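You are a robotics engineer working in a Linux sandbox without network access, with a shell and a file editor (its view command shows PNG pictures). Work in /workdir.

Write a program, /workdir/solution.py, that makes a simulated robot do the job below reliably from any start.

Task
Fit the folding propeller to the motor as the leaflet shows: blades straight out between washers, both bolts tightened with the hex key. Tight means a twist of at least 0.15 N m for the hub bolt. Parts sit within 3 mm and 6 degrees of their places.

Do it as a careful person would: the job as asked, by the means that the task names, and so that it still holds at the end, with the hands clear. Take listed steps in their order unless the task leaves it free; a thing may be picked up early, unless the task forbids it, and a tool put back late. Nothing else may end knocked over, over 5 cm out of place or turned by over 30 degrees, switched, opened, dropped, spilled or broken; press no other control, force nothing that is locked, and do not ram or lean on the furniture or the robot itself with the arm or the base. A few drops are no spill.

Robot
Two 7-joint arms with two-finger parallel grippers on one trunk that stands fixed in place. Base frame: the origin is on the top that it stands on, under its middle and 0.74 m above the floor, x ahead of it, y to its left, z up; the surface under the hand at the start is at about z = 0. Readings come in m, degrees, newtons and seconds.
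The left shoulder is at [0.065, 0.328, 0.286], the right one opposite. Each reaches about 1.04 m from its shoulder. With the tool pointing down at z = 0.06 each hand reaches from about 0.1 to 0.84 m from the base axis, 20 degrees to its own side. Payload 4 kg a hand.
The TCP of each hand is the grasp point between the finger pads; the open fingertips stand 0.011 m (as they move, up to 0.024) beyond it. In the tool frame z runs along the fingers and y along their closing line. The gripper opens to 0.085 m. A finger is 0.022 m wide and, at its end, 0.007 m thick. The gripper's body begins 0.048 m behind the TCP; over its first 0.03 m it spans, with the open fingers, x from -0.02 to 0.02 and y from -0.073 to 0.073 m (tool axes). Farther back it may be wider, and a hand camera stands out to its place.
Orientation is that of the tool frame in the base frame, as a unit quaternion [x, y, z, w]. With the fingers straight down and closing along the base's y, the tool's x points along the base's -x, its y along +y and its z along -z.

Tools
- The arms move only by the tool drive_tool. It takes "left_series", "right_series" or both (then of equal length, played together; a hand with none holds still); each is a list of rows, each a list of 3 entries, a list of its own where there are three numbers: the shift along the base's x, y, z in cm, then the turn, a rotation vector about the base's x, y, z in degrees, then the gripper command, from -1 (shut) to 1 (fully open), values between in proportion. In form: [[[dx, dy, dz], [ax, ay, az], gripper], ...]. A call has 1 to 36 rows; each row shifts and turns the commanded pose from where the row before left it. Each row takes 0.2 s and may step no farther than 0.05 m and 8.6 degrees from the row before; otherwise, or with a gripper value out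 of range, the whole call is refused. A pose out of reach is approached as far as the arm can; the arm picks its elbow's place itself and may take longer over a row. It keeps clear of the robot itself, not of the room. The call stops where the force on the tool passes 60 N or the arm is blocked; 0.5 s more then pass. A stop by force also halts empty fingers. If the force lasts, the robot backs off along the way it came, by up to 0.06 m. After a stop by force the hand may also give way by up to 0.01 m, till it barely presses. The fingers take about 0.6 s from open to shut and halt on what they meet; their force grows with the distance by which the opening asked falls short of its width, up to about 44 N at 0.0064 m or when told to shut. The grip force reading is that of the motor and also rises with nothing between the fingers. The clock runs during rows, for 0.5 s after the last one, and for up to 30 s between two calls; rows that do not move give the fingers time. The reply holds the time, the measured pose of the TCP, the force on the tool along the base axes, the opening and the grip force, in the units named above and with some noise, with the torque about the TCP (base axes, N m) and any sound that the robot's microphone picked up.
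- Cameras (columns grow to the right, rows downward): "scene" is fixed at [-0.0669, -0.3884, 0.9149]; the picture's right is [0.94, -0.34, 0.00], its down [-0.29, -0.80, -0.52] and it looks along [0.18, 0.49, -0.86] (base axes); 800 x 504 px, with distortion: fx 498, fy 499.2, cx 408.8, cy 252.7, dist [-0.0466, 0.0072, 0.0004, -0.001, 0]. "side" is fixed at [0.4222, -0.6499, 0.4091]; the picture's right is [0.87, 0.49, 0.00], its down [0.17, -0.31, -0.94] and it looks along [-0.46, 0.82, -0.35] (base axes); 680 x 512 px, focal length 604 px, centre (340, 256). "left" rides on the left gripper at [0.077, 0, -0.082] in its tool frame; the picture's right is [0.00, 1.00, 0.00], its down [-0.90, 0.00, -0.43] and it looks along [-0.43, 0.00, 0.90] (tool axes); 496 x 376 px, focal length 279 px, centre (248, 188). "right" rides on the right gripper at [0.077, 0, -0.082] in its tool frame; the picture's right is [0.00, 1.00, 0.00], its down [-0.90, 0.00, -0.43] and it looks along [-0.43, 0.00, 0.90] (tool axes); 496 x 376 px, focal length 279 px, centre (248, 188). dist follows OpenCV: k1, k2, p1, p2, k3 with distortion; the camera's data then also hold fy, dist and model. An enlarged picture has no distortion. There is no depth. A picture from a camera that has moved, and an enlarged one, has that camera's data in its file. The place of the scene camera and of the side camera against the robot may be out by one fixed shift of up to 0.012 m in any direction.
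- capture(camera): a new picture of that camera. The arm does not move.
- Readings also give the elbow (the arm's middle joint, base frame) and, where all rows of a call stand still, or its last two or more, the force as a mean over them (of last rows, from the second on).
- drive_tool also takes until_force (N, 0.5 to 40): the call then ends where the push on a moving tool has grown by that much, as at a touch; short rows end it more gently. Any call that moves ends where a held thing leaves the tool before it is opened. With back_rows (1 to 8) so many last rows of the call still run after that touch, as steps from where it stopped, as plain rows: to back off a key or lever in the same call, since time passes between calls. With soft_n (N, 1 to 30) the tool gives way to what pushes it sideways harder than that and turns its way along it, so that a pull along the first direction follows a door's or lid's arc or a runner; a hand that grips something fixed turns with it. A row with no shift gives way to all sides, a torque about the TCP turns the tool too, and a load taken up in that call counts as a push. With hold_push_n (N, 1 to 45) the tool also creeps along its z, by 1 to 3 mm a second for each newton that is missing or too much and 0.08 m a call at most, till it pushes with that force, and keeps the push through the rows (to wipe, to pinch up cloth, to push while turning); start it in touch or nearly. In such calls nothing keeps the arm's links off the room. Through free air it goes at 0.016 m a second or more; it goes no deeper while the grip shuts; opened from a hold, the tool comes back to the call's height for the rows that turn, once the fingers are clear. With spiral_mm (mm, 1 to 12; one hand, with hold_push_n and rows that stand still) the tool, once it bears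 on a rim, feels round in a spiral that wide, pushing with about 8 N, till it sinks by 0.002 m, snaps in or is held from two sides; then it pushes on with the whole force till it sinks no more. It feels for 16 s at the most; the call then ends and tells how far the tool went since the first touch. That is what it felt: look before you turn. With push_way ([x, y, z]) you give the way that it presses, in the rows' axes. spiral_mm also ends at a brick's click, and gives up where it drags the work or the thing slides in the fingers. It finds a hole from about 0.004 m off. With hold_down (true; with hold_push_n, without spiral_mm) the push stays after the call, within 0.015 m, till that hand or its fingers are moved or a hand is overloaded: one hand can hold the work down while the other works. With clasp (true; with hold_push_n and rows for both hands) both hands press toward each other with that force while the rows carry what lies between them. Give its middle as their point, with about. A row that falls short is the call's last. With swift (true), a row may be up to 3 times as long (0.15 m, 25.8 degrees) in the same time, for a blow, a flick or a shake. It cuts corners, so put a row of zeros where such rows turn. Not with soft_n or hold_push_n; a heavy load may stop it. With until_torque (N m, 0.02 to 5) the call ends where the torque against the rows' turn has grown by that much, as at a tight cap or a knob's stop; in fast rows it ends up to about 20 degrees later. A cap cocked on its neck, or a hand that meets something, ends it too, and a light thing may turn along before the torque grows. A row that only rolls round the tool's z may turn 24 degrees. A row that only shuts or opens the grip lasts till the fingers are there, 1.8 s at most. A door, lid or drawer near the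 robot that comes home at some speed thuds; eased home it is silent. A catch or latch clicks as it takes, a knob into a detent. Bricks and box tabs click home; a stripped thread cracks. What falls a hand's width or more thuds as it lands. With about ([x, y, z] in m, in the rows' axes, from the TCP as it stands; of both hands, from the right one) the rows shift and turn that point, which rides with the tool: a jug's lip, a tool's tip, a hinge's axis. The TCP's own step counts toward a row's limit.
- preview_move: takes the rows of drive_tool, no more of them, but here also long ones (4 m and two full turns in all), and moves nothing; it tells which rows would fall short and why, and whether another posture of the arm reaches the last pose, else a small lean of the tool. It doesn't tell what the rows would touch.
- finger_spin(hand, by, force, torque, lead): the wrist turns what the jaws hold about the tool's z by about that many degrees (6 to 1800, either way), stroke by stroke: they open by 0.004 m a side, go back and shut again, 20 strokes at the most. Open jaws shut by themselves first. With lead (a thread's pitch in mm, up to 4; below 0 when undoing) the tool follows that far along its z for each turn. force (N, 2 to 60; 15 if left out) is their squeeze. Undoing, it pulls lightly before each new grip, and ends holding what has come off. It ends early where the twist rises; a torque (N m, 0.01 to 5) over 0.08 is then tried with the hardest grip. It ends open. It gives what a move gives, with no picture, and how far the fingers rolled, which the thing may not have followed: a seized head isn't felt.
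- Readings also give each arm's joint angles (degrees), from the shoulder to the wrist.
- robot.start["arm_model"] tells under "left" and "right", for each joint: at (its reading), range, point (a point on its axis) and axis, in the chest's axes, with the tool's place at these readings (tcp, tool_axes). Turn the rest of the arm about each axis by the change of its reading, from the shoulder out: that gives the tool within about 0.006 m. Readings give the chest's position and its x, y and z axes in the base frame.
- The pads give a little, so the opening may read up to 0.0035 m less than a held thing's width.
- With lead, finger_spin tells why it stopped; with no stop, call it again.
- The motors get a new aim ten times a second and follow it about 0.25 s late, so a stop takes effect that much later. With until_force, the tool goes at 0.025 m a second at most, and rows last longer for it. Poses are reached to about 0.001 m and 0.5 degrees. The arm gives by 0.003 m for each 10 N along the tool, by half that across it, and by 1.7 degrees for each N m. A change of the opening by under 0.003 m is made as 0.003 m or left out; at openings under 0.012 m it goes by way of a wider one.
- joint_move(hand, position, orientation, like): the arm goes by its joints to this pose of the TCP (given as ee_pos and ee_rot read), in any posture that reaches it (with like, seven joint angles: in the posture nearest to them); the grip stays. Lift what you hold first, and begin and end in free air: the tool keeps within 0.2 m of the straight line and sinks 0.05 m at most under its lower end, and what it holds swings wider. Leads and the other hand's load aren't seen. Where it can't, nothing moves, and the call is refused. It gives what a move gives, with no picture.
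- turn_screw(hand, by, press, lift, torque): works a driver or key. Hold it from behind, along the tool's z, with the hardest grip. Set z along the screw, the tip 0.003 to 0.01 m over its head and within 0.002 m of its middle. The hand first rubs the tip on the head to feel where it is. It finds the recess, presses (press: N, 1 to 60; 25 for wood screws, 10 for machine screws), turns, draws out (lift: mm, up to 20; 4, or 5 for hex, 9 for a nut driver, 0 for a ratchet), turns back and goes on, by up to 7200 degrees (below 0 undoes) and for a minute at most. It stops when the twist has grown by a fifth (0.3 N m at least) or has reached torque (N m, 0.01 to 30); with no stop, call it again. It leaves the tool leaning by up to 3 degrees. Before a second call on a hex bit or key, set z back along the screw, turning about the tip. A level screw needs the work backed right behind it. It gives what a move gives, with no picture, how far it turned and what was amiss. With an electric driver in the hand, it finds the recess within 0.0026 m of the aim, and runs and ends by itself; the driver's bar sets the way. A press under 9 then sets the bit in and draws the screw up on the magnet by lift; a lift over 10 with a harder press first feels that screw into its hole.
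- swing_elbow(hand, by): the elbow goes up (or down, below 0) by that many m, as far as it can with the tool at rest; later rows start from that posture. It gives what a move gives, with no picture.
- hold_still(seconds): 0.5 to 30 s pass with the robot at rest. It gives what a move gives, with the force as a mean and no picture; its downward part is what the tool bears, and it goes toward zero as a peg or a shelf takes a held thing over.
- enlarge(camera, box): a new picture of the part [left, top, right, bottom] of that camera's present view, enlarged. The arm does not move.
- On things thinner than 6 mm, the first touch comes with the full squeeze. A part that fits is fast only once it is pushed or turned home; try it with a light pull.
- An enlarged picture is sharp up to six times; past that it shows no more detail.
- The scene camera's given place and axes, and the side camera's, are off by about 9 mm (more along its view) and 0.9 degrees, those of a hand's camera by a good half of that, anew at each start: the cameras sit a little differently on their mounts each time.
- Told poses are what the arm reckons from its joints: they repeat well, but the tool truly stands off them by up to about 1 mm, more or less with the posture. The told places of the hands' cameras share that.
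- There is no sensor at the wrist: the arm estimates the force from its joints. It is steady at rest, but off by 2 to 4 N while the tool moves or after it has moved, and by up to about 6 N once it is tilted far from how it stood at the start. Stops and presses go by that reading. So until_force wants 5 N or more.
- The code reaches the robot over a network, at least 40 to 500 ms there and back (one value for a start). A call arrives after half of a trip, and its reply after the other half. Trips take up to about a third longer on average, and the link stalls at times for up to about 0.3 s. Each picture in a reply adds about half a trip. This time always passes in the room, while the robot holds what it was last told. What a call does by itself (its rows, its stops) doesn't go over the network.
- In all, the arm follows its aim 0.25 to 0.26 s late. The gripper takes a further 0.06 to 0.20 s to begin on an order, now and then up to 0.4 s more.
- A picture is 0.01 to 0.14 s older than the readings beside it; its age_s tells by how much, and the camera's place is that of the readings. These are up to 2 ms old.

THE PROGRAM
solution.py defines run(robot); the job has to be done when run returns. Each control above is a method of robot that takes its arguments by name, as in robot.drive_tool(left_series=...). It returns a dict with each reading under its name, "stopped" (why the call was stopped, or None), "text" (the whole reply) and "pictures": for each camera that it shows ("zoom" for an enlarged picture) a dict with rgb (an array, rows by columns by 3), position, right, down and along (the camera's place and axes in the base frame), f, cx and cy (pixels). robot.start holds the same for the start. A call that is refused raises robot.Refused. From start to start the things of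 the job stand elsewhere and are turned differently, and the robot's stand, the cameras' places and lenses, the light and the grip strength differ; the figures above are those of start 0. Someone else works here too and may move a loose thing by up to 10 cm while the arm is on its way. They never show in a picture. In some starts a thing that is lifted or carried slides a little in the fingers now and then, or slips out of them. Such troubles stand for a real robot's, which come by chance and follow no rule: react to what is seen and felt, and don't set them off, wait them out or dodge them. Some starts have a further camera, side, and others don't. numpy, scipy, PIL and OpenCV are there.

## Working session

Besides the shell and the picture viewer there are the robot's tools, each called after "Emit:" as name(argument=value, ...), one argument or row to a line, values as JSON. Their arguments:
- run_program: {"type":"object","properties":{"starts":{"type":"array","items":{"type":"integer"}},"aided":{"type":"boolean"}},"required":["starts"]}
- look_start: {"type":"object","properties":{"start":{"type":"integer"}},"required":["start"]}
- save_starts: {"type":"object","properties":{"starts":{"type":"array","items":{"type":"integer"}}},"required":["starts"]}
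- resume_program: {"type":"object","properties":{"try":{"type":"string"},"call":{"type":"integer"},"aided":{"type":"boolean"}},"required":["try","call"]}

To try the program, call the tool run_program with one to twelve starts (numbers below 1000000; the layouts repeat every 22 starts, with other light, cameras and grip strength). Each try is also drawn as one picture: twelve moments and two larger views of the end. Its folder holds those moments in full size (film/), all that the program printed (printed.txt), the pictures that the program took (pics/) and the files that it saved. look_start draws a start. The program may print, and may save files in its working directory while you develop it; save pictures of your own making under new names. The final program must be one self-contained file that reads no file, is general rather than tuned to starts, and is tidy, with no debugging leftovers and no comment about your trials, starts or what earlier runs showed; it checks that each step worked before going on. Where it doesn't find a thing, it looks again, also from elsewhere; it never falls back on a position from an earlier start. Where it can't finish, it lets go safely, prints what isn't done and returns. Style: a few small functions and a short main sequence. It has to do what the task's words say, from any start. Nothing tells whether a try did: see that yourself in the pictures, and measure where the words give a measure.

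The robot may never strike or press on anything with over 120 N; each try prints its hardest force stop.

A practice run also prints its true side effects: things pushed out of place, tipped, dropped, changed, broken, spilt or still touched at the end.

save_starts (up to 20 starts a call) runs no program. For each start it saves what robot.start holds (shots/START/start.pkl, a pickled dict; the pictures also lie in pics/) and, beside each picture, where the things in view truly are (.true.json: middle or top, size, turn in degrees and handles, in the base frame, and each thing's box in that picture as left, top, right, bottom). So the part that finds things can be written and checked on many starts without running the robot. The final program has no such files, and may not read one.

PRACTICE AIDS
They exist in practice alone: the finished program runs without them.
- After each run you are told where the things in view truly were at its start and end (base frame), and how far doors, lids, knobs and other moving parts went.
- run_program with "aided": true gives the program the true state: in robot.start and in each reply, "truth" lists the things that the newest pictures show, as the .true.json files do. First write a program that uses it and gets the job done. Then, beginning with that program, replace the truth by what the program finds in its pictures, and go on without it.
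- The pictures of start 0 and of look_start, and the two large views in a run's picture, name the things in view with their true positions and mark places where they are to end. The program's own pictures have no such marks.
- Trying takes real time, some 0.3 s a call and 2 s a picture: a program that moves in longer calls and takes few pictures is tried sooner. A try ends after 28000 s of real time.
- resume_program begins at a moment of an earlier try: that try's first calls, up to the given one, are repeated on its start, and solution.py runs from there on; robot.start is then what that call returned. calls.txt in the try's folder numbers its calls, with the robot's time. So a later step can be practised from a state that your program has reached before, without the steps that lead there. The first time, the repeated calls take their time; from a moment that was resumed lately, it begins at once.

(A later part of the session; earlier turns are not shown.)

```bash
cd /workdir; ls -la . dev dev/src; wc dev/src/*.py
```

```text
.:
total 36
drwxr-xr-x  7 agent agent 4096 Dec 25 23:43 .
drwxr-xr-x 22 root  root  4096 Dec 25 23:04 ..
drwxr-xr-x  4 agent agent 4096 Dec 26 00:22 dev
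drwxr-xr-x  2 agent agent 4096 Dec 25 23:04 pics
drwxr-xr-x 26 agent agent 4096 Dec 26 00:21 runs
drwxr-xr-x 42 agent agent 4096 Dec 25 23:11 shots
-rw-r--r--  1 agent agent 1066 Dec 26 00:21 solution.py
drwxr-xr-x  3 agent agent 4096 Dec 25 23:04 start0

dev:
total 172
drwxr-xr-x 4 agent agent  4096 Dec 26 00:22 .
drwxr-xr-x 7 agent agent  4096 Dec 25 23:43 ..
drwxr-xr-x 2 agent agent  4096 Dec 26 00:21 __pycache__
-rw-r--r-- 1 agent agent   149 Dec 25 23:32 build.py
-rw-r--r-- 1 agent agent   872 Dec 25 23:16 c1.py
-rw-r--r-- 1 agent agent  1440 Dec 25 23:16 c2.py
-rw-r--r-- 1 agent agent   847 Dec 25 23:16 c3.py
-rw-r--r-- 1 agent agent  1020 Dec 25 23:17 c4.py
-rw-r--r-- 1 agent agent  1328 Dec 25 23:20 c5.py
-rw-r--r-- 1 agent agent  2502 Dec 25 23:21 c6.py
-rw-r--r-- 1 agent agent  2064 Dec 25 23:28 c7.py
-rw-r--r-- 1 agent agent   695 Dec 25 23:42 c8.py
-rw-r--r-- 1 agent agent   551 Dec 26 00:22 c9.py
-rw-r--r-- 1 agent agent   176 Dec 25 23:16 cal8.npy
-rw-r--r-- 1 agent agent   176 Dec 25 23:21 calL.npy
-rw-r--r-- 1 agent agent   176 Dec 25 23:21 calR.npy
-rw-r--r-- 1 agent agent  2467 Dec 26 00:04 dbg.py
-rw-r--r-- 1 agent agent  1629 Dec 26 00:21 fake.py
-rw-r--r-- 1 agent agent  2446 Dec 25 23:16 fit.py
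-rw-r--r-- 1 agent agent   716 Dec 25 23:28 g1.py
-rw-r--r-- 1 agent agent  2524 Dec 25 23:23 kin.py
-rw-r--r-- 1 agent agent  3650 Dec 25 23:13 lib.py
-rw-r--r-- 1 agent agent  1360 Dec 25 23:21 m1.py
-rw-r--r-- 1 agent agent   642 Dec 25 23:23 m2.py
-rw-r--r-- 1 agent agent  1341 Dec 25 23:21 motors.pkl
-rw-r--r-- 1 agent agent  1051 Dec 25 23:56 p1.py
-rw-r--r-- 1 agent agent   223 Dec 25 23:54 p2.py
-rw-r--r-- 1 agent agent   710 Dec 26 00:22 p3.py
-rw-r--r-- 1 agent agent   465 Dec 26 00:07 r1.py
-rw-r--r-- 1 agent agent 47985 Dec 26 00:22 sol.py
drwxr-xr-x 2 agent agent  4096 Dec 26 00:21 src
-rw-r--r-- 1 agent agent   320 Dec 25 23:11 tr.py

dev/src:
total 76
drwxr-xr-x 2 agent agent 4096 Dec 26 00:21 .
drwxr-xr-x 4 agent agent 4096 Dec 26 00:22 ..
-rw-r--r-- 1 agent agent 4338 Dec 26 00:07 a_geometry.py
-rw-r--r-- 1 agent agent 5677 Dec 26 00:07 b_shapes.py
-rw-r--r-- 1 agent agent 8120 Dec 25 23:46 c_pictures.py
-rw-r--r-- 1 agent agent 9578 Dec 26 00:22 d_arms.py
-rw-r--r-- 1 agent agent 4341 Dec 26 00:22 e_room.py
-rw-r--r-- 1 agent agent 9345 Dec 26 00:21 f_planning.py
-rw-r--r-- 1 agent agent  874 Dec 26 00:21 g_finding.py
-rw-r--r-- 1 agent agent 2827 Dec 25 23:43 h_handling.py
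-rw-r--r-- 1 agent agent 2887 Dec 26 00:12 i_key.py
  135   616  4338 dev/src/a_geometry.py
  108   839  5677 dev/src/b_shapes.py
  154  1057  8120 dev/src/c_pictures.py
  189  1078  9578 dev/src/d_arms.py
   96   520  4341 dev/src/e_room.py
  190  1255  9345 dev/src/f_planning.py
   19   108   874 dev/src/g_finding.py
   66   348  2827 dev/src/h_handling.py
   63   417  2887 dev/src/i_key.py
 1020  6238 47987 total
```

```bash
cd /workdir/dev/src; cat a_geometry.py b_shapes.py
```

```text
"""Fits the folding propeller to the motor and tightens both bolts with the hex key.

Lengths are in mm and angles in degrees. A pose is a 4 x 4 matrix in the base frame.
The sections: geometry, shapes, pictures, arms, room, planning, handling, key work, main.
"""
from collections import namedtuple
from functools import reduce
from itertools import islice, product

import cv2
import numpy as np
from numpy.linalg import inv, norm
from scipy.spatial import ConvexHull
from scipy.spatial.distance import cdist
from scipy.spatial.transform import Rotation


class Trouble(Exception):
    """A step did not work."""


# ---------------------------------------------------------------- geometry

def pose(place=(0, 0, 0), turn=(0, 0, 0)):
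    T = np.eye(4)
    T[:3, :3] = Rotation.from_rotvec(turn, degrees=True).as_matrix()
    T[:3, 3] = place
    return T


def at(x=0.0, y=0.0, z=0.0, yaw=0.0):
    c, s = np.cos(np.radians(yaw)), np.sin(np.radians(yaw))
    return np.array([[c, -s, 0, x], [s, c, 0, y], [0, 0, 1, z], [0, 0, 0, 1.0]])


def put(T, points):
    return np.asarray(points, float) @ T[:3, :3].T + T[:3, 3]


def nudged(T, step):
    """T shifted by step[:3] and turned about its own origin by step[3:], in the base axes."""
    N = pose(turn=step[3:]) @ T
    N[:3, 3] = T[:3, 3] + step[:3]
    return N


def step_between(A, B):
    """The step that nudges pose A into pose B."""
    turn = Rotation.from_matrix(B[:3, :3] @ A[:3, :3].T).as_rotvec(degrees=True)
    return np.r_[B[:3, 3] - A[:3, 3], turn]


def distance(A, B):
    return norm(A[:3, 3] - B[:3, 3])


def heading(vector):
    return np.degrees(np.arctan2(vector[1], vector[0]))


def slant(T):
    """How far the pose's z axis is from straight up."""
    return np.degrees(np.arccos(np.clip(T[2, 2], -1, 1)))


def pointing_down(tilt):
    """The tool turned fingers down, the camera on the -x side and raised by the tilt."""
    return pose(turn=(0, 180 + tilt, 0))


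def rotations(axis, angles):
    """Rotation matrices about one axis, for many angles."""
    x, y, z = axis
    K, a = np.array([[0, -z, y], [z, 0, -x], [-y, x, 0]]), np.radians(angles)[:, None, None]
    return np.eye(3) + np.sin(a) * K + (1 - np.cos(a)) * (K @ K)


def circle(radius, z, x=0.0, y=0.0, corners=32):
    a = np.linspace(0, 2 * np.pi, corners, endpoint=False)
    return np.c_[x + radius * np.cos(a), y + radius * np.sin(a), np.full(corners, float(z))]


def oval(z):
    """The outline that the hub's bar and the clamp plate share."""
    rim = circle(17, z, corners=36) @ at(yaw=5)[:3, :3].T
    rim[:, 0] += POST * np.sign(rim[:, 0])
    return rim


def prism(rim, bottom):
    return np.vstack([rim, rim * (1, 1, 0) + (0, 0, bottom)])


def rod(radius, bottom, top, x=0.0, y=0.0):
    return prism(circle(radius, top, x, y), bottom)


def block(xs, ys, zs):
    return np.array(list(product(xs, ys, zs)), float)


def rounded(solid, radius):
    """A solid grown by a radius on all sides."""
    ways = np.array([way for way in product((-1, 0, 1), repeat=3) if any(way)])
    return (solid[:, None] + radius * ways / norm(ways, axis=1)[:, None]).reshape(-1, 3)


def skin(solid, spacing):
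    """Points all over the surface of a convex solid."""
    points = []
    for a, b, c in solid[ConvexHull(solid).simplices]:
        t = np.linspace(0, 1, int(2 * max(norm(b - a), norm(c - a), norm(c - b)) / spacing) + 2)
        u, v = (w.reshape(-1, 1) for w in np.meshgrid(t, t))
        points.append((a + u * (b - a) + v * (c - a))[(u + v)[:, 0] <= 1.0001])
    points = np.vstack(points)
    return points[np.unique(np.round(points / spacing), axis=0, return_index=True)[1]]


def bounds(solids, rounding=0.0):
    """Rows of middle, half size and corner radius of the box round each solid."""
    return np.array([[*(s.max(0) + s.min(0)) / 2, *np.ptp(s, axis=0) / 2, rounding] for s in solids])


def box_distance(points, boxes):
    """For each point, how far it is from the nearest of the boxes."""
    out = np.maximum(np.abs(points[:, None] - boxes[:, :3]) - boxes[:, 3:6], 0)
    return (np.sqrt((out * out).sum(2)) - boxes[:, 6]).min(1)


def beads(a, b, radius):
    """A row of balls (x, y, z, radius) from a to b."""
    count = int(norm(np.subtract(b, a)) / (0.45 * radius)) + 2
    return np.c_[np.linspace(a, b, count), np.full(count, float(radius))]


# ---------------------------------------------------------------- shapes

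POST = 27.0         # from the motor's axis to each post
REST = 177.0        # from the motor's axis to each blade rest
BAR_TOP, POST_TOP, RIG_TOP, TRAY_TOP = 52.0, 70.3, 9.0, 5.0
WASHER_THICK, ROOT_THICK, PLATE_THICK = 2.5, 10.0, 8.0
SHANK, BOLT_LONG, PITCH = 12.0, 20.0, 1.25
KEY_LONG = 122.0
PEGS = [at(x, y, 15.0) for x in (-103, -150) for y in (-25, 25)]     # in the tray's frame
SLEEVES = [at(-60, y, TRAY_TOP) for y in (-25, 25)]


class Shape:
    """A rigid thing, as convex solids, and the edges by which a picture shows it.

    rims: closed edges, each with 1 if it is brighter inside, -1 if darker, 0 if either.
    outlined: the solids whose silhouette counts as an edge too.
    spins: the turns about z that leave the thing looking the same.
    """

    def __init__(self, name, solids, rims=(), outlined=(), spins=(0,), spacing=3.0):
        self.name, self.solids, self.rims, self.outlined, self.spins = name, solids, rims, outlined, spins
        self.boxes = bounds(solids) if solids else None
        self.points = np.vstack([skin(s, spacing) for s in solids]) if solids else None

    def placed(self, T):
        return [put(T, s) for s in self.solids]


def blade_solids():
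    """The root ring, then the twisted airfoil piece by piece: x, half width, edge heights."""
    stations = [(13, 9.3, 4.5, 4.5), (35, 11, 4, 5.5), (60, 20, 1, 10), (90, 22, 1, 10.5),
                (130, 20, 2, 8.5), (204, 12, 3.5, 6), (225, 8, 4, 5.5), (235, 3, 4.5, 5)]
    cuts = [np.array([(x, -w, low), (x, 0, 2), (x, w, high), (x, 0, 8)]) for x, w, low, high in stations]
    return [rod(16, 0, ROOT_THICK)] + [np.vstack(pair) for pair in zip(cuts, cuts[1:])]


def rig_solids():
    bar = [prism(oval(BAR_TOP), 42)] + [rod(6.5, BAR_TOP, POST_TOP, x) for x in (-POST, POST)]
    motor = [rod(46, RIG_TOP, 42), block((-8, 8), (-54, 54), (RIG_TOP, 30)),
             block((-200, 200), (-50, 50), (RIG_TOP - 1, RIG_TOP))]
    rests = [block((x - 8, x + 8), (-26, 26), (RIG_TOP, 54)) for x in (-REST, REST)]
    lips = [block((x - 8, x + 8), (y - 2, y + 2), (54, 60)) for x in (-REST, REST) for y in (-24, 24)]
    return bar + motor + rests + lips


def tray_solids():
    pegs = [rod(6.5, TRAY_TOP, 18, *T[:2, 3]) for T in PEGS]
    sleeves = [rod(6.5, TRAY_TOP, 12.5, *T[:2, 3]) for T in SLEEVES]
    return pegs + sleeves + [rod(6.5, TRAY_TOP, 45), block((-176, 30), (-50, 50), (TRAY_TOP - 1, TRAY_TOP))]


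ROUND = tuple(range(0, 360, 15))
BOLT_SOLIDS = [rod(6.5, SHANK, BOLT_LONG), np.vstack([rod(3.9, 1.2, SHANK), circle(2.8, 0)])]
KEY_SOLIDS = [rounded(block((-35, 35), (-4, 4), (KEY_LONG - 13, KEY_LONG - 5)), 5), rod(3.2, 0, KEY_LONG - 18)]
LEAFLET_FACE = np.array([(0, -210, 0), (0, 210, 0), (185, 210, 265), (185, -210, 265)], float)

WASHER = Shape("washer", [rod(15, 0, WASHER_THICK)], spins=ROUND,
               rims=[(circle(15, WASHER_THICK), 1), (circle(7, WASHER_THICK), -1)])
BLADE = Shape("blade", blade_solids(), rims=[(circle(6.9, ROOT_THICK), 0), (circle(16, ROOT_THICK), 0)],
              outlined=blade_solids()[1:], spacing=4)
PLATE = Shape("clamp plate", [prism(oval(PLATE_THICK), 0)], spins=(0, 180),
              rims=[(oval(PLATE_THICK), 0)] + [(circle(4.3, PLATE_THICK, x), 0) for x in (-POST, POST)])
BOLT = Shape("bolt", BOLT_SOLIDS, rims=[(circle(6.45, BOLT_LONG), 0)], outlined=BOLT_SOLIDS, spins=ROUND, spacing=2)
KEY = Shape("hex key", KEY_SOLIDS, outlined=KEY_SOLIDS, spins=(0, 180))
RIG = Shape("motor", rig_solids(), spacing=4,
            rims=[(oval(BAR_TOP), 1)] + [(circle(4.7, POST_TOP, x), -1) for x in (-POST, POST)])
TRAY = Shape("tray", tray_solids(), rims=[(block((-176, 30), (-50, 50), (TRAY_TOP,))[[0, 1, 3, 2]], 0)])
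LEAFLET = Shape("leaflet", [np.vstack([LEAFLET_FACE, LEAFLET_FACE * (1, 1, 0)])], spacing=20)


def finger_reach(gap):
    """How far the fingertips stand beyond the TCP."""
    return np.interp(gap, (0, 21, 30, 42.4, 64.5, 85.3), (24, 24, 23.5, 22.3, 18, 11))


def finger_solids(gap):
    """Pads, finger backs and lower links, in the tool's frame."""
    g, tip = gap / 2, finger_reach(gap)
    sizes = [(11, 6.5, 38, 0), (8, 13, 45, 6), (14, 31, 62, 39)]
    return [block((-x, x), (side * g, side * (g + thick)), (tip - back, tip - front))
            for x, thick, back, front in sizes for side in (-1, 1)]


def hand_boxes(gap):
    """The whole hand up to the wrist, in the tool's frame."""
    tip, wide = finger_reach(gap), 61 + 0.14 * gap
    waist = (gap / 2 + 31 + wide) / 2
    body = [block((-19, 19), (-waist, waist), (tip - 76, tip - 60)), block((-8, 8), (-wide, wide), (-92, tip - 74)),
            block((-19, 19), (-42, 42), (-100, -48)), block((-53, -30), (-16, 16), (-120, -81)),
            block((37, 97), (-14, 14), (-118, -82)), block((30, 79), (-44, 44), (-168, -134))]
    tubes = [(0, 0, -195, 0, 0, 65, 38), (0, 0, -295, 0, 0, 15, 46)]
    return np.vstack([bounds(finger_solids(gap) + body), tubes])


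def pad_marks(gap):
    """The light flanks of both pads, as the hand's camera sees them."""
    tip = finger_reach(gap) - 3.8
    flanks = [block((11,), (s * (gap / 2 + 1.37), s * (gap / 2 + 6.38)), (tip - 33.8, tip)) for s in (-1, 1)]
    return Shape("fingers", [], rims=[(flank[[0, 1, 3, 2]], 0) for flank in flanks])


MAST = np.vstack([beads((0, 0, -10), (0, 0, 15), 50), beads((0, 0, 50), (0, 0, 80), 42),
                  beads((-110, -18, 100), (55, -18, 100), 15), beads((-110, 18, 100), (55, 18, 100), 15),
                  beads((-10, 0, 110), (-170, 0, 730), 23), beads((-170, 0, 730), (-170, 0, 850), 25),
                  beads((-130, -60, 880), (-130, 60, 880), 90)])
```

```bash
cd /workdir/dev/src; cat c_pictures.py d_arms.py
```

```text
# ---------------------------------------------------------------- pictures

Fit = namedtuple("Fit", "pose quality seen")    # quality: share of the edges in view that were found


class View:
    """One picture with the pose of its camera (x right, y down, z along the view)."""

    def __init__(self, picture, camera):
        self.rgb, self.camera = np.asarray(picture["rgb"]), camera
        self.focal, self.centre = picture["f"], np.array([picture["cx"], picture["cy"]]) - 0.5
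        self.size = np.array(self.rgb.shape[1::-1])
        self.smooth = cv2.GaussianBlur(np.sqrt(self.rgb.astype(np.float32) * 255), (0, 0), 0.9)
        self.hand = []      # solids of the hand that took it

    def project(self, points):
        p = (points - self.camera[:3, 3]) @ self.camera[:3, :3]
        return p[..., :2] / np.maximum(p[..., 2:], 5) * self.focal + self.centre

    def ground(self, pixel, z):
        """The point at height z that a pixel shows."""
        ray = self.camera[:3, :3] @ np.r_[(pixel - self.centre) / self.focal, 1]
        return self.camera[:3, 3] + ray * (z - self.camera[2, 3]) / ray[2]

    def scale(self, point):
        """Pixels for each mm at a point."""
        return self.focal / max(5, (point - self.camera[:3, 3]) @ self.camera[:3, 2])

    def sample(self, image, pixels):
        pixels = pixels.astype(np.float32)
        return cv2.remap(image, pixels[..., 0], pixels[..., 1], cv2.INTER_LINEAR, borderMode=cv2.BORDER_REPLICATE)

    def cover(self, solids, rim=3):
        """For each pixel, the top height of the solids that it shows, with a rim round them."""
        mask = np.zeros(self.rgb.shape[:2], np.float32)
        for solid in sorted(solids, key=lambda s: s[:, 2].max()):
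            outline = cv2.convexHull(self.project(solid).clip(-9999, 9999).astype(np.int32))
            cv2.fillConvexPoly(mask, outline, max(solid[:, 2].max(), 0.1))
        return cv2.dilate(mask, np.ones((2 * rim + 1,) * 2, np.uint8))

    def shows(self, points, mask):
        """Which points are in the picture and not under something in the mask."""
        pixels = self.project(points)
        inside = ((pixels > 3) & (pixels < self.size - 4)).all(-1)
        column, row = np.moveaxis(np.where(inside[..., None], pixels, 0).astype(int), -1, 0)
        return inside & (mask[row, column] <= np.maximum(points[..., 2], 0))

    def plan_view(self, middle, half, z, pixel=1.0):
        """The picture redrawn as seen from straight above at height z: colours, points, validity."""
        steps = np.arange(-half, half, pixel)
        x, y = np.meshgrid(middle[0] + steps, middle[1] + steps, indexing="ij")
        points = np.stack([x, y, np.full_like(x, z)], -1)
        return self.sample(self.rgb, self.project(points)), points, self.shows(points, self.cover(self.hand))


def along_loop(view, T, loop, polarity):
    """Rows of point, outward direction in the picture and polarity, every few pixels round a loop."""
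    pixels = view.project(put(T, loop)).clip(-3000, 3000)
    sides = np.roll(pixels, -1, 0) - pixels
    lengths = norm(sides, axis=1) + 1e-9
    ends = np.cumsum(lengths)
    marks = np.arange(0.5, ends[-1], np.clip(ends[-1] / 60, 2, 5))
    i = np.searchsorted(ends, marks)
    share = 1 - (ends[i] - marks) / lengths[i]
    points = loop[i] + share[:, None] * (np.roll(loop, -1, 0)[i] - loop[i])
    way = np.sign(np.sum(pixels[:, 0] * sides[:, 1] - pixels[:, 1] * sides[:, 0]))
    return np.c_[points, way * sides[i, ::-1] * (1, -1) / lengths[i, None], np.full(len(i), polarity)]


def model_edges(view, shape, T, mask):
    """The edges of a shape at pose T that the view should show."""
    facing = shape.solids == [] or T[:3, 2] @ (view.camera[:3, 3] - T[:3, 3]) > 0.25 * distance(view.camera, T)
    rows = [along_loop(view, T, loop, polarity) for loop, polarity in shape.rims if facing]
    hulls = [view.project(put(T, solid)).astype(np.float32) for solid in shape.outlined]
    whole = view.cover(shape.placed(T), 0) if hulls else None
    for solid, pixels in zip(shape.outlined, hulls):
        edge = along_loop(view, T, solid[cv2.convexHull(pixels, returnPoints=False)[:, 0]], 0)
        if len(edge):
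            beyond = view.project(put(T, edge[:, :3])) + 3 * edge[:, 3:5]
            rows.append(edge[view.sample(whole, beyond[None])[0] == 0])
    rows = np.vstack(rows + [np.zeros((0, 6))])
    return rows[view.shows(put(T, rows[:, :3]), mask)]


def contrast(change, polarity):
    """Edge strength from the colour change outward, counting only the right sense."""
    return norm(change, axis=-1) * (polarity * change.sum(-1) <= 0)


def nearest_edges(view, pixels, rows, span):
    """For each model point, the offset to the likeliest edge within span pixels, and its strength."""
    steps = np.arange(-span - 1.5, span + 1.6, 0.5)
    profile = view.sample(view.smooth, pixels[:, None] + steps[:, None] * rows[:, None, 3:5])
    power = contrast(profile[:, 4:] - profile[:, :-4], rows[:, 5:]) / 2
    left, middle, right, steps = power[:, :-2], power[:, 1:-1], power[:, 2:], steps[3:-3]
    peak = (middle >= left) & (middle > right)
    best = np.argmax(peak * np.sqrt(middle) * np.exp(-0.5 * (steps / span) ** 2), 1)
    a, b, c, is_peak = (v[np.arange(len(best)), best] for v in (left, middle, right, peak))
    return steps[best] + 0.25 * (a - c) / np.minimum(a - 2 * b + c, -1e-6), b * is_peak


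def slide(view, shape, T, mask, reach):
    """Slides a shape over the picture by up to reach mm. Gives its best score and pose."""
    rows = model_edges(view, shape, T, mask)
    if len(rows) < 12:
        return 0.0, T
    rows = rows[::len(rows) // 90 + 1]
    middle = put(T, rows[:, :3]).mean(0)
    span = reach * view.scale(middle)
    stride = max(1.0, span / 16)
    steps = np.arange(-int(span / stride), int(span / stride) + 1) * stride
    shifts = np.array(list(product(steps, steps)))
    pixels, across = view.project(put(T, rows[:, :3])) + shifts[:, None], rows[:, 3:5] * max(1.2, 0.75 * stride)
    change = view.sample(view.smooth, pixels + across) - view.sample(view.smooth, pixels - across)
    power = contrast(change, rows[:, 5])
    scores = (power / (power + 25)).mean(1) * (1 - 0.15 * (norm(shifts, axis=1) / max(span, 1)) ** 2)
    best = np.argmax(scores)
    ray = middle - view.camera[:3, 3]
    sideways = view.camera[:3, :2] @ shifts[best] / view.scale(middle)
    if ray[2] < -0.5 * norm(ray):
        sideways -= ray * sideways[2] / ray[2]
    return scores[best], at(*sideways) @ T


def refine(view, shape, T, mask, doubt, spans=(6, 3, 2)):
    """Pulls a pose onto the picture's edges. doubt: its uncertainty, as a step of six numbers."""
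    step, stiffness = np.zeros(6), np.diag(1 / np.square(doubt))
    for span in (*spans, None):
        rows = model_edges(view, shape, nudged(T, step), mask)
        if len(rows) < 12:
            return Fit(T, 0.0, len(rows))

        def offsets(s):
            return (view.project(put(nudged(T, s), rows[:, :3])) * rows[:, 3:5]).sum(1)

        found, power = nearest_edges(view, view.project(put(nudged(T, step), rows[:, :3])), rows, span or 3)
        if span is None:
            return Fit(nudged(T, step), np.mean((abs(found) < 1.3) & (power > 2.5)), len(rows))
        wanted = offsets(step) + found
        for _ in range(5):
            error = offsets(step) - wanted
            slope = np.stack([(offsets(step + d) - wanted - error) / 0.01 for d in 0.01 * np.eye(6)], 1)
            weight = power / (power + 6) / (1 + (error / (0.25 * span)) ** 2) * min(1, 60 / len(rows)) * 2
            step = step - np.linalg.solve(slope.T * weight @ slope + stiffness,
                                          slope.T * weight @ error + stiffness @ step)


def match(view, shape, guesses, reach, doubt, hidden=()):
    """The best fit of a shape within reach mm of any of the guessed poses."""
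    mask = view.cover([*view.hand, *hidden])
    trials = sorted((slide(view, shape, T, mask, reach) for T in guesses), key=lambda trial: -trial[0])
    return max((refine(view, shape, T, mask, doubt) for _, T in trials[:3]), key=lambda fit: fit.quality)


# ---------------------------------------------------------------- arms

OPEN = 85.0
PARKED = np.array([32.0, -32, 95, 75, -25, 95, 0])      # upper arm leaning away from the work


def camera_pose(picture):
    T = np.eye(4)
    T[:3, :3] = Rotation.from_matrix(np.c_[picture["right"], picture["down"], picture["along"]]).as_matrix()
    T[:3, 3] = 1000 * np.asarray(picture["position"])
    return T


class Chain:
    """Forward and inverse kinematics of one arm."""

    def __init__(self, start, side):
        model, chest = start["arm_model"][side], 1000 * np.array(start["chest position"])
        self.read_at, self.limits = np.array(model["at"]), np.array(model["range"])
        self.pivots = 1000 * np.array(model["point"]) + chest
        self.axes = np.array(model["axis"]) / norm(model["axis"], axis=1)[:, None]
        self.tool = pose(1000 * np.array(model["tcp"]) + chest,
                         Rotation.from_matrix(np.transpose(model["tool_axes"])).as_rotvec(degrees=True))
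        (self.upright,), (pivots,), (axes,) = self.forward(np.zeros((1, 7)))
        self.senses = np.sign(axes.sum(1))
        self.shoulder = np.r_[pivots[0, :2], pivots[1, 2]]
        self.lengths = np.diff([*pivots[[1, 3, 5], 2], self.upright[2, 3]])

    def forward(self, postures):
        """Tool poses, joint places and joint axes for rows of joint angles."""
        T, pivots, axes = np.tile(np.eye(4), (len(postures), 1, 1)), [], []
        for pivot, axis, angles in zip(self.pivots, self.axes, (postures - self.read_at).T):
            pivots.append(T[:, :3, :3] @ pivot + T[:, :3, 3])
            axes.append(T[:, :3, :3] @ axis)
            T[:, :3, :3] = T[:, :3, :3] @ rotations(axis, angles)
            T[:, :3, 3] = pivots[-1] - T[:, :3, :3] @ pivot
        return T @ self.tool, np.stack(pivots, 1), np.stack(axes, 1)

    def postures(self, T, swivels=np.arange(-75, 76, 15)):
        """Joint angles that reach T, for each elbow swivel and branch, or None beyond reach."""
        upper, fore, hand = self.lengths
        wrist = T[:3, 3] - hand * T[:3, 2] - self.shoulder
        line = wrist / norm(wrist)
        foot = (upper ** 2 - fore ** 2 + wrist @ wrist) / (2 * norm(wrist))
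        if abs(foot) >= upper:
            return None
        up = np.array([-1e-3, 0, 1]) - line[2] * line
        elbow = foot * line + np.sqrt(upper ** 2 - foot ** 2) * rotations(line, swivels) @ (up / norm(up))
        y, z, rows = (0, 1, 0), (0, 0, 1), []
        for front in (1, -1):
            q1, q2 = heading(front * elbow.T), front * np.degrees(np.arccos((elbow[:, 2] / upper).clip(-1, 1)))
            R = rotations(z, q1) @ rotations(y, q2)
            forearm = np.einsum("nji,nj->in", R, wrist - elbow)
            q3, q4 = heading(forearm), np.degrees(np.arctan2(norm(forearm[:2], axis=0), forearm[2]))
            W = (R @ rotations(z, q3) @ rotations(y, q4)).transpose(0, 2, 1) @ T[:3, :3] @ self.upright[:3, :3].T
            for bend in (1, -1):
                q6 = bend * np.degrees(np.arccos(W[:, 2, 2].clip(-1, 1)))
                rows.append(np.c_[q1, q2, q3, q4, heading(bend * W[:, :2, 2].T), q6,
                                  heading(bend * (W[:, 2, :2] * (-1, 1)).T)])
        return self.polished(np.vstack(rows) * self.senses, T)

    def polished(self, postures, T):
        """Newton steps that take up the small side offsets of the links."""
        for _ in range(2):
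            tools, pivots, axes = self.forward(postures)
            error = np.c_[(T[:3, 3] - tools[:, :3, 3]) / 300, np.cross(tools[:, :3, :3], T[:3, :3], axis=-2).sum(2) / 2]
            slope = np.dstack([np.cross(axes, tools[:, None, :3, 3] - pivots) / 300, axes])
            pull = np.linalg.solve(slope.transpose(0, 2, 1) @ slope + 1e-3 * np.eye(6), error[..., None])
            postures = postures + np.degrees(slope @ pull)[..., 0]
        return (postures + 180) % 360 - 180

    def slack(self, postures):
        """How far each posture is from the nearest end of a joint."""
        return np.minimum(postures - self.limits[:, 0], self.limits[:, 1] - postures).min(-1)

    def column(self):
        """Balls for the base and shoulder, which never move."""
        x, y, z = self.shoulder
        return np.vstack([beads((x, y, 0), (x, y, z), 47), beads((x - 35, y, 20), (x - 35, y, 70), 33)])

    def links(self, pivots):
        """Balls for the upper arm (the first eight) and the forearm, for each set of joint places."""
        upper = np.linspace(pivots[:, 1], pivots[:, 3], 9, axis=1)[:, 1:]
        fore = np.linspace(pivots[:, 3], pivots[:, 5], 8, axis=1)[:, 1:]
        radii = np.r_[56, 52, 48, 48, 48, 48, 52, 60, 52, 46, 42, 42, 42, 44, 48]
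        return np.dstack([np.hstack([upper, fore]), np.tile(radii, (len(pivots), 1))])

    def balls(self, posture):
        """Balls round the whole arm and its hand."""
        (tool,), pivots, _ = self.forward(posture[None])
        wrist, middle, tip = put(tool, [(0, 0, -self.lengths[2]), (25, 0, -130), (0, 0, -10)])
        return np.vstack([self.column(), self.links(pivots)[0], beads(wrist, middle, 50), beads(middle, tip, 85)])


class Arm:
    """One arm with its gripper and camera."""

    def __init__(self, robot, side):
        self.robot, self.side, self.chain = robot, side, Chain(robot.start, side)
        self.grip = 1.0
        self.part, self.in_hand = None, None        # what it holds, and its pose in the tool's frame
        self.note(robot.start)
        self.aim = self.tool                        # the commanded pose
        self.told_mount = inv(self.tool) @ camera_pose(robot.start["pictures"][side])
        self.mount = self.told_mount.copy()

    @property
    def busy(self):
        return bool(np.abs(self.joints - PARKED).max() > 12)

    def note(self, reply):
        def read(name):
            return np.array(reply[f"{self.side}_{name}"], float)

        self.tool = pose(1000 * read("ee_pos"), Rotation.from_quat(read("ee_rot")).as_rotvec(degrees=True))
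        self.joints, self.gap = read("joint angles"), 1000 * read("finger_gap")
        self.force, self.moment = read("ft_force"), read("moment")

    def call(self, control, **arguments):
        """Runs a control. Gives why it was stopped, or None."""
        reply = getattr(self.robot, control)(**arguments)
        self.note(reply)
        miss = step_between(self.tool, self.aim)
        if reply["stopped"] or norm(miss[:3]) > 2.5 or norm(miss[3:]) > 1.5:
            self.aim = self.tool
        return reply["stopped"]

    def rows(self, steps):
        return {f"{self.side}_series": [[(s[:3] / 10).tolist(), s[3:].tolist(), self.grip] for s in np.array(steps, float)]}

    def drive(self, steps, **options):
        self.aim = reduce(nudged, np.array(steps, float), self.aim)
        return self.call("drive_tool", **self.rows(steps), **options)

    def move(self, T, stride=12.0, **options):
        """Goes straight to the pose T, by at most stride mm in each row."""
        step = step_between(self.aim, T)
        count = min(36, int(max(norm(step[:3]) / stride, norm(step[3:]) / 5)) + 1)
        return self.drive([step / count] * count, **options)

    def can_pass(self, poses):
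        """Asks the robot whether the tool can go through these poses from where it is."""
        steps = [step_between(a, b) for a, b in zip([self.tool, *poses], poses)]
        return "fall short" not in self.robot.preview_move(**self.rows(steps))["text"]

    def swing(self, posture):
        T = self.aim = self.chain.forward(posture[None])[0][0]
        return self.call("joint_move", hand=self.side, position=(T[:3, 3] / 1000).tolist(),
                         orientation=Rotation.from_matrix(T[:3, :3]).as_quat().tolist(), like=posture.tolist())

    def jaws(self, gap):
        self.grip = float(np.clip(2 * gap / OPEN - 1, -1, 1))
        self.drive([np.zeros(6)])

    def view(self, picture):
        self.tool = camera_pose(picture) @ inv(self.told_mount)
        view = View(picture, self.tool @ self.mount)
        view.hand = [put(self.tool, solid) for solid in finger_solids(self.gap)]
        return view

    def snap(self):
        return self.view(self.robot.capture(camera=self.side)["pictures"][self.side])

    def zoom(self, point, radius):
        """An enlarged picture of what lies within radius of a point."""
        whole = self.wide_view
        whole.camera = self.tool @ self.mount
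        half = whole.size / whole.size[1] * np.clip(radius * whole.scale(point), 32, whole.size[1] / 2 - 1)
        middle = np.clip(whole.project(np.asarray(point, float)), half, whole.size - half)
        box = np.r_[middle - half, middle + half].round().astype(int).tolist()
        return self.view(self.robot.enlarge(camera=self.side, box=box)["pictures"]["zoom"])

    def calibrate(self):
        """Finds how the camera really sits on the hand, from how it sees the finger pads."""
        self.wide_view = self.snap()
        for gap in (66, 58, 74, 66):
            self.jaws(gap)
            self.call("hold_still", seconds=0.5)
            view = self.zoom(self.tool[:3, 3], gap / 2 + 12)
            view.hand = []
            guesses = [at(*view.camera[:3, 2] * depth) @ self.tool for depth in range(-16, 17, 2)]
            fit = match(view, pad_marks(self.gap), guesses, 20, (4, 4, 4, 0.7, 0.7, 0.7))
            self.mount = inv(fit.pose) @ view.camera
            if fit.quality > 0.85:
                return
            self.mount[:3, :3] = self.told_mount[:3, :3]
        raise Trouble(f"the {self.side} camera does not show the fingers clearly")
```

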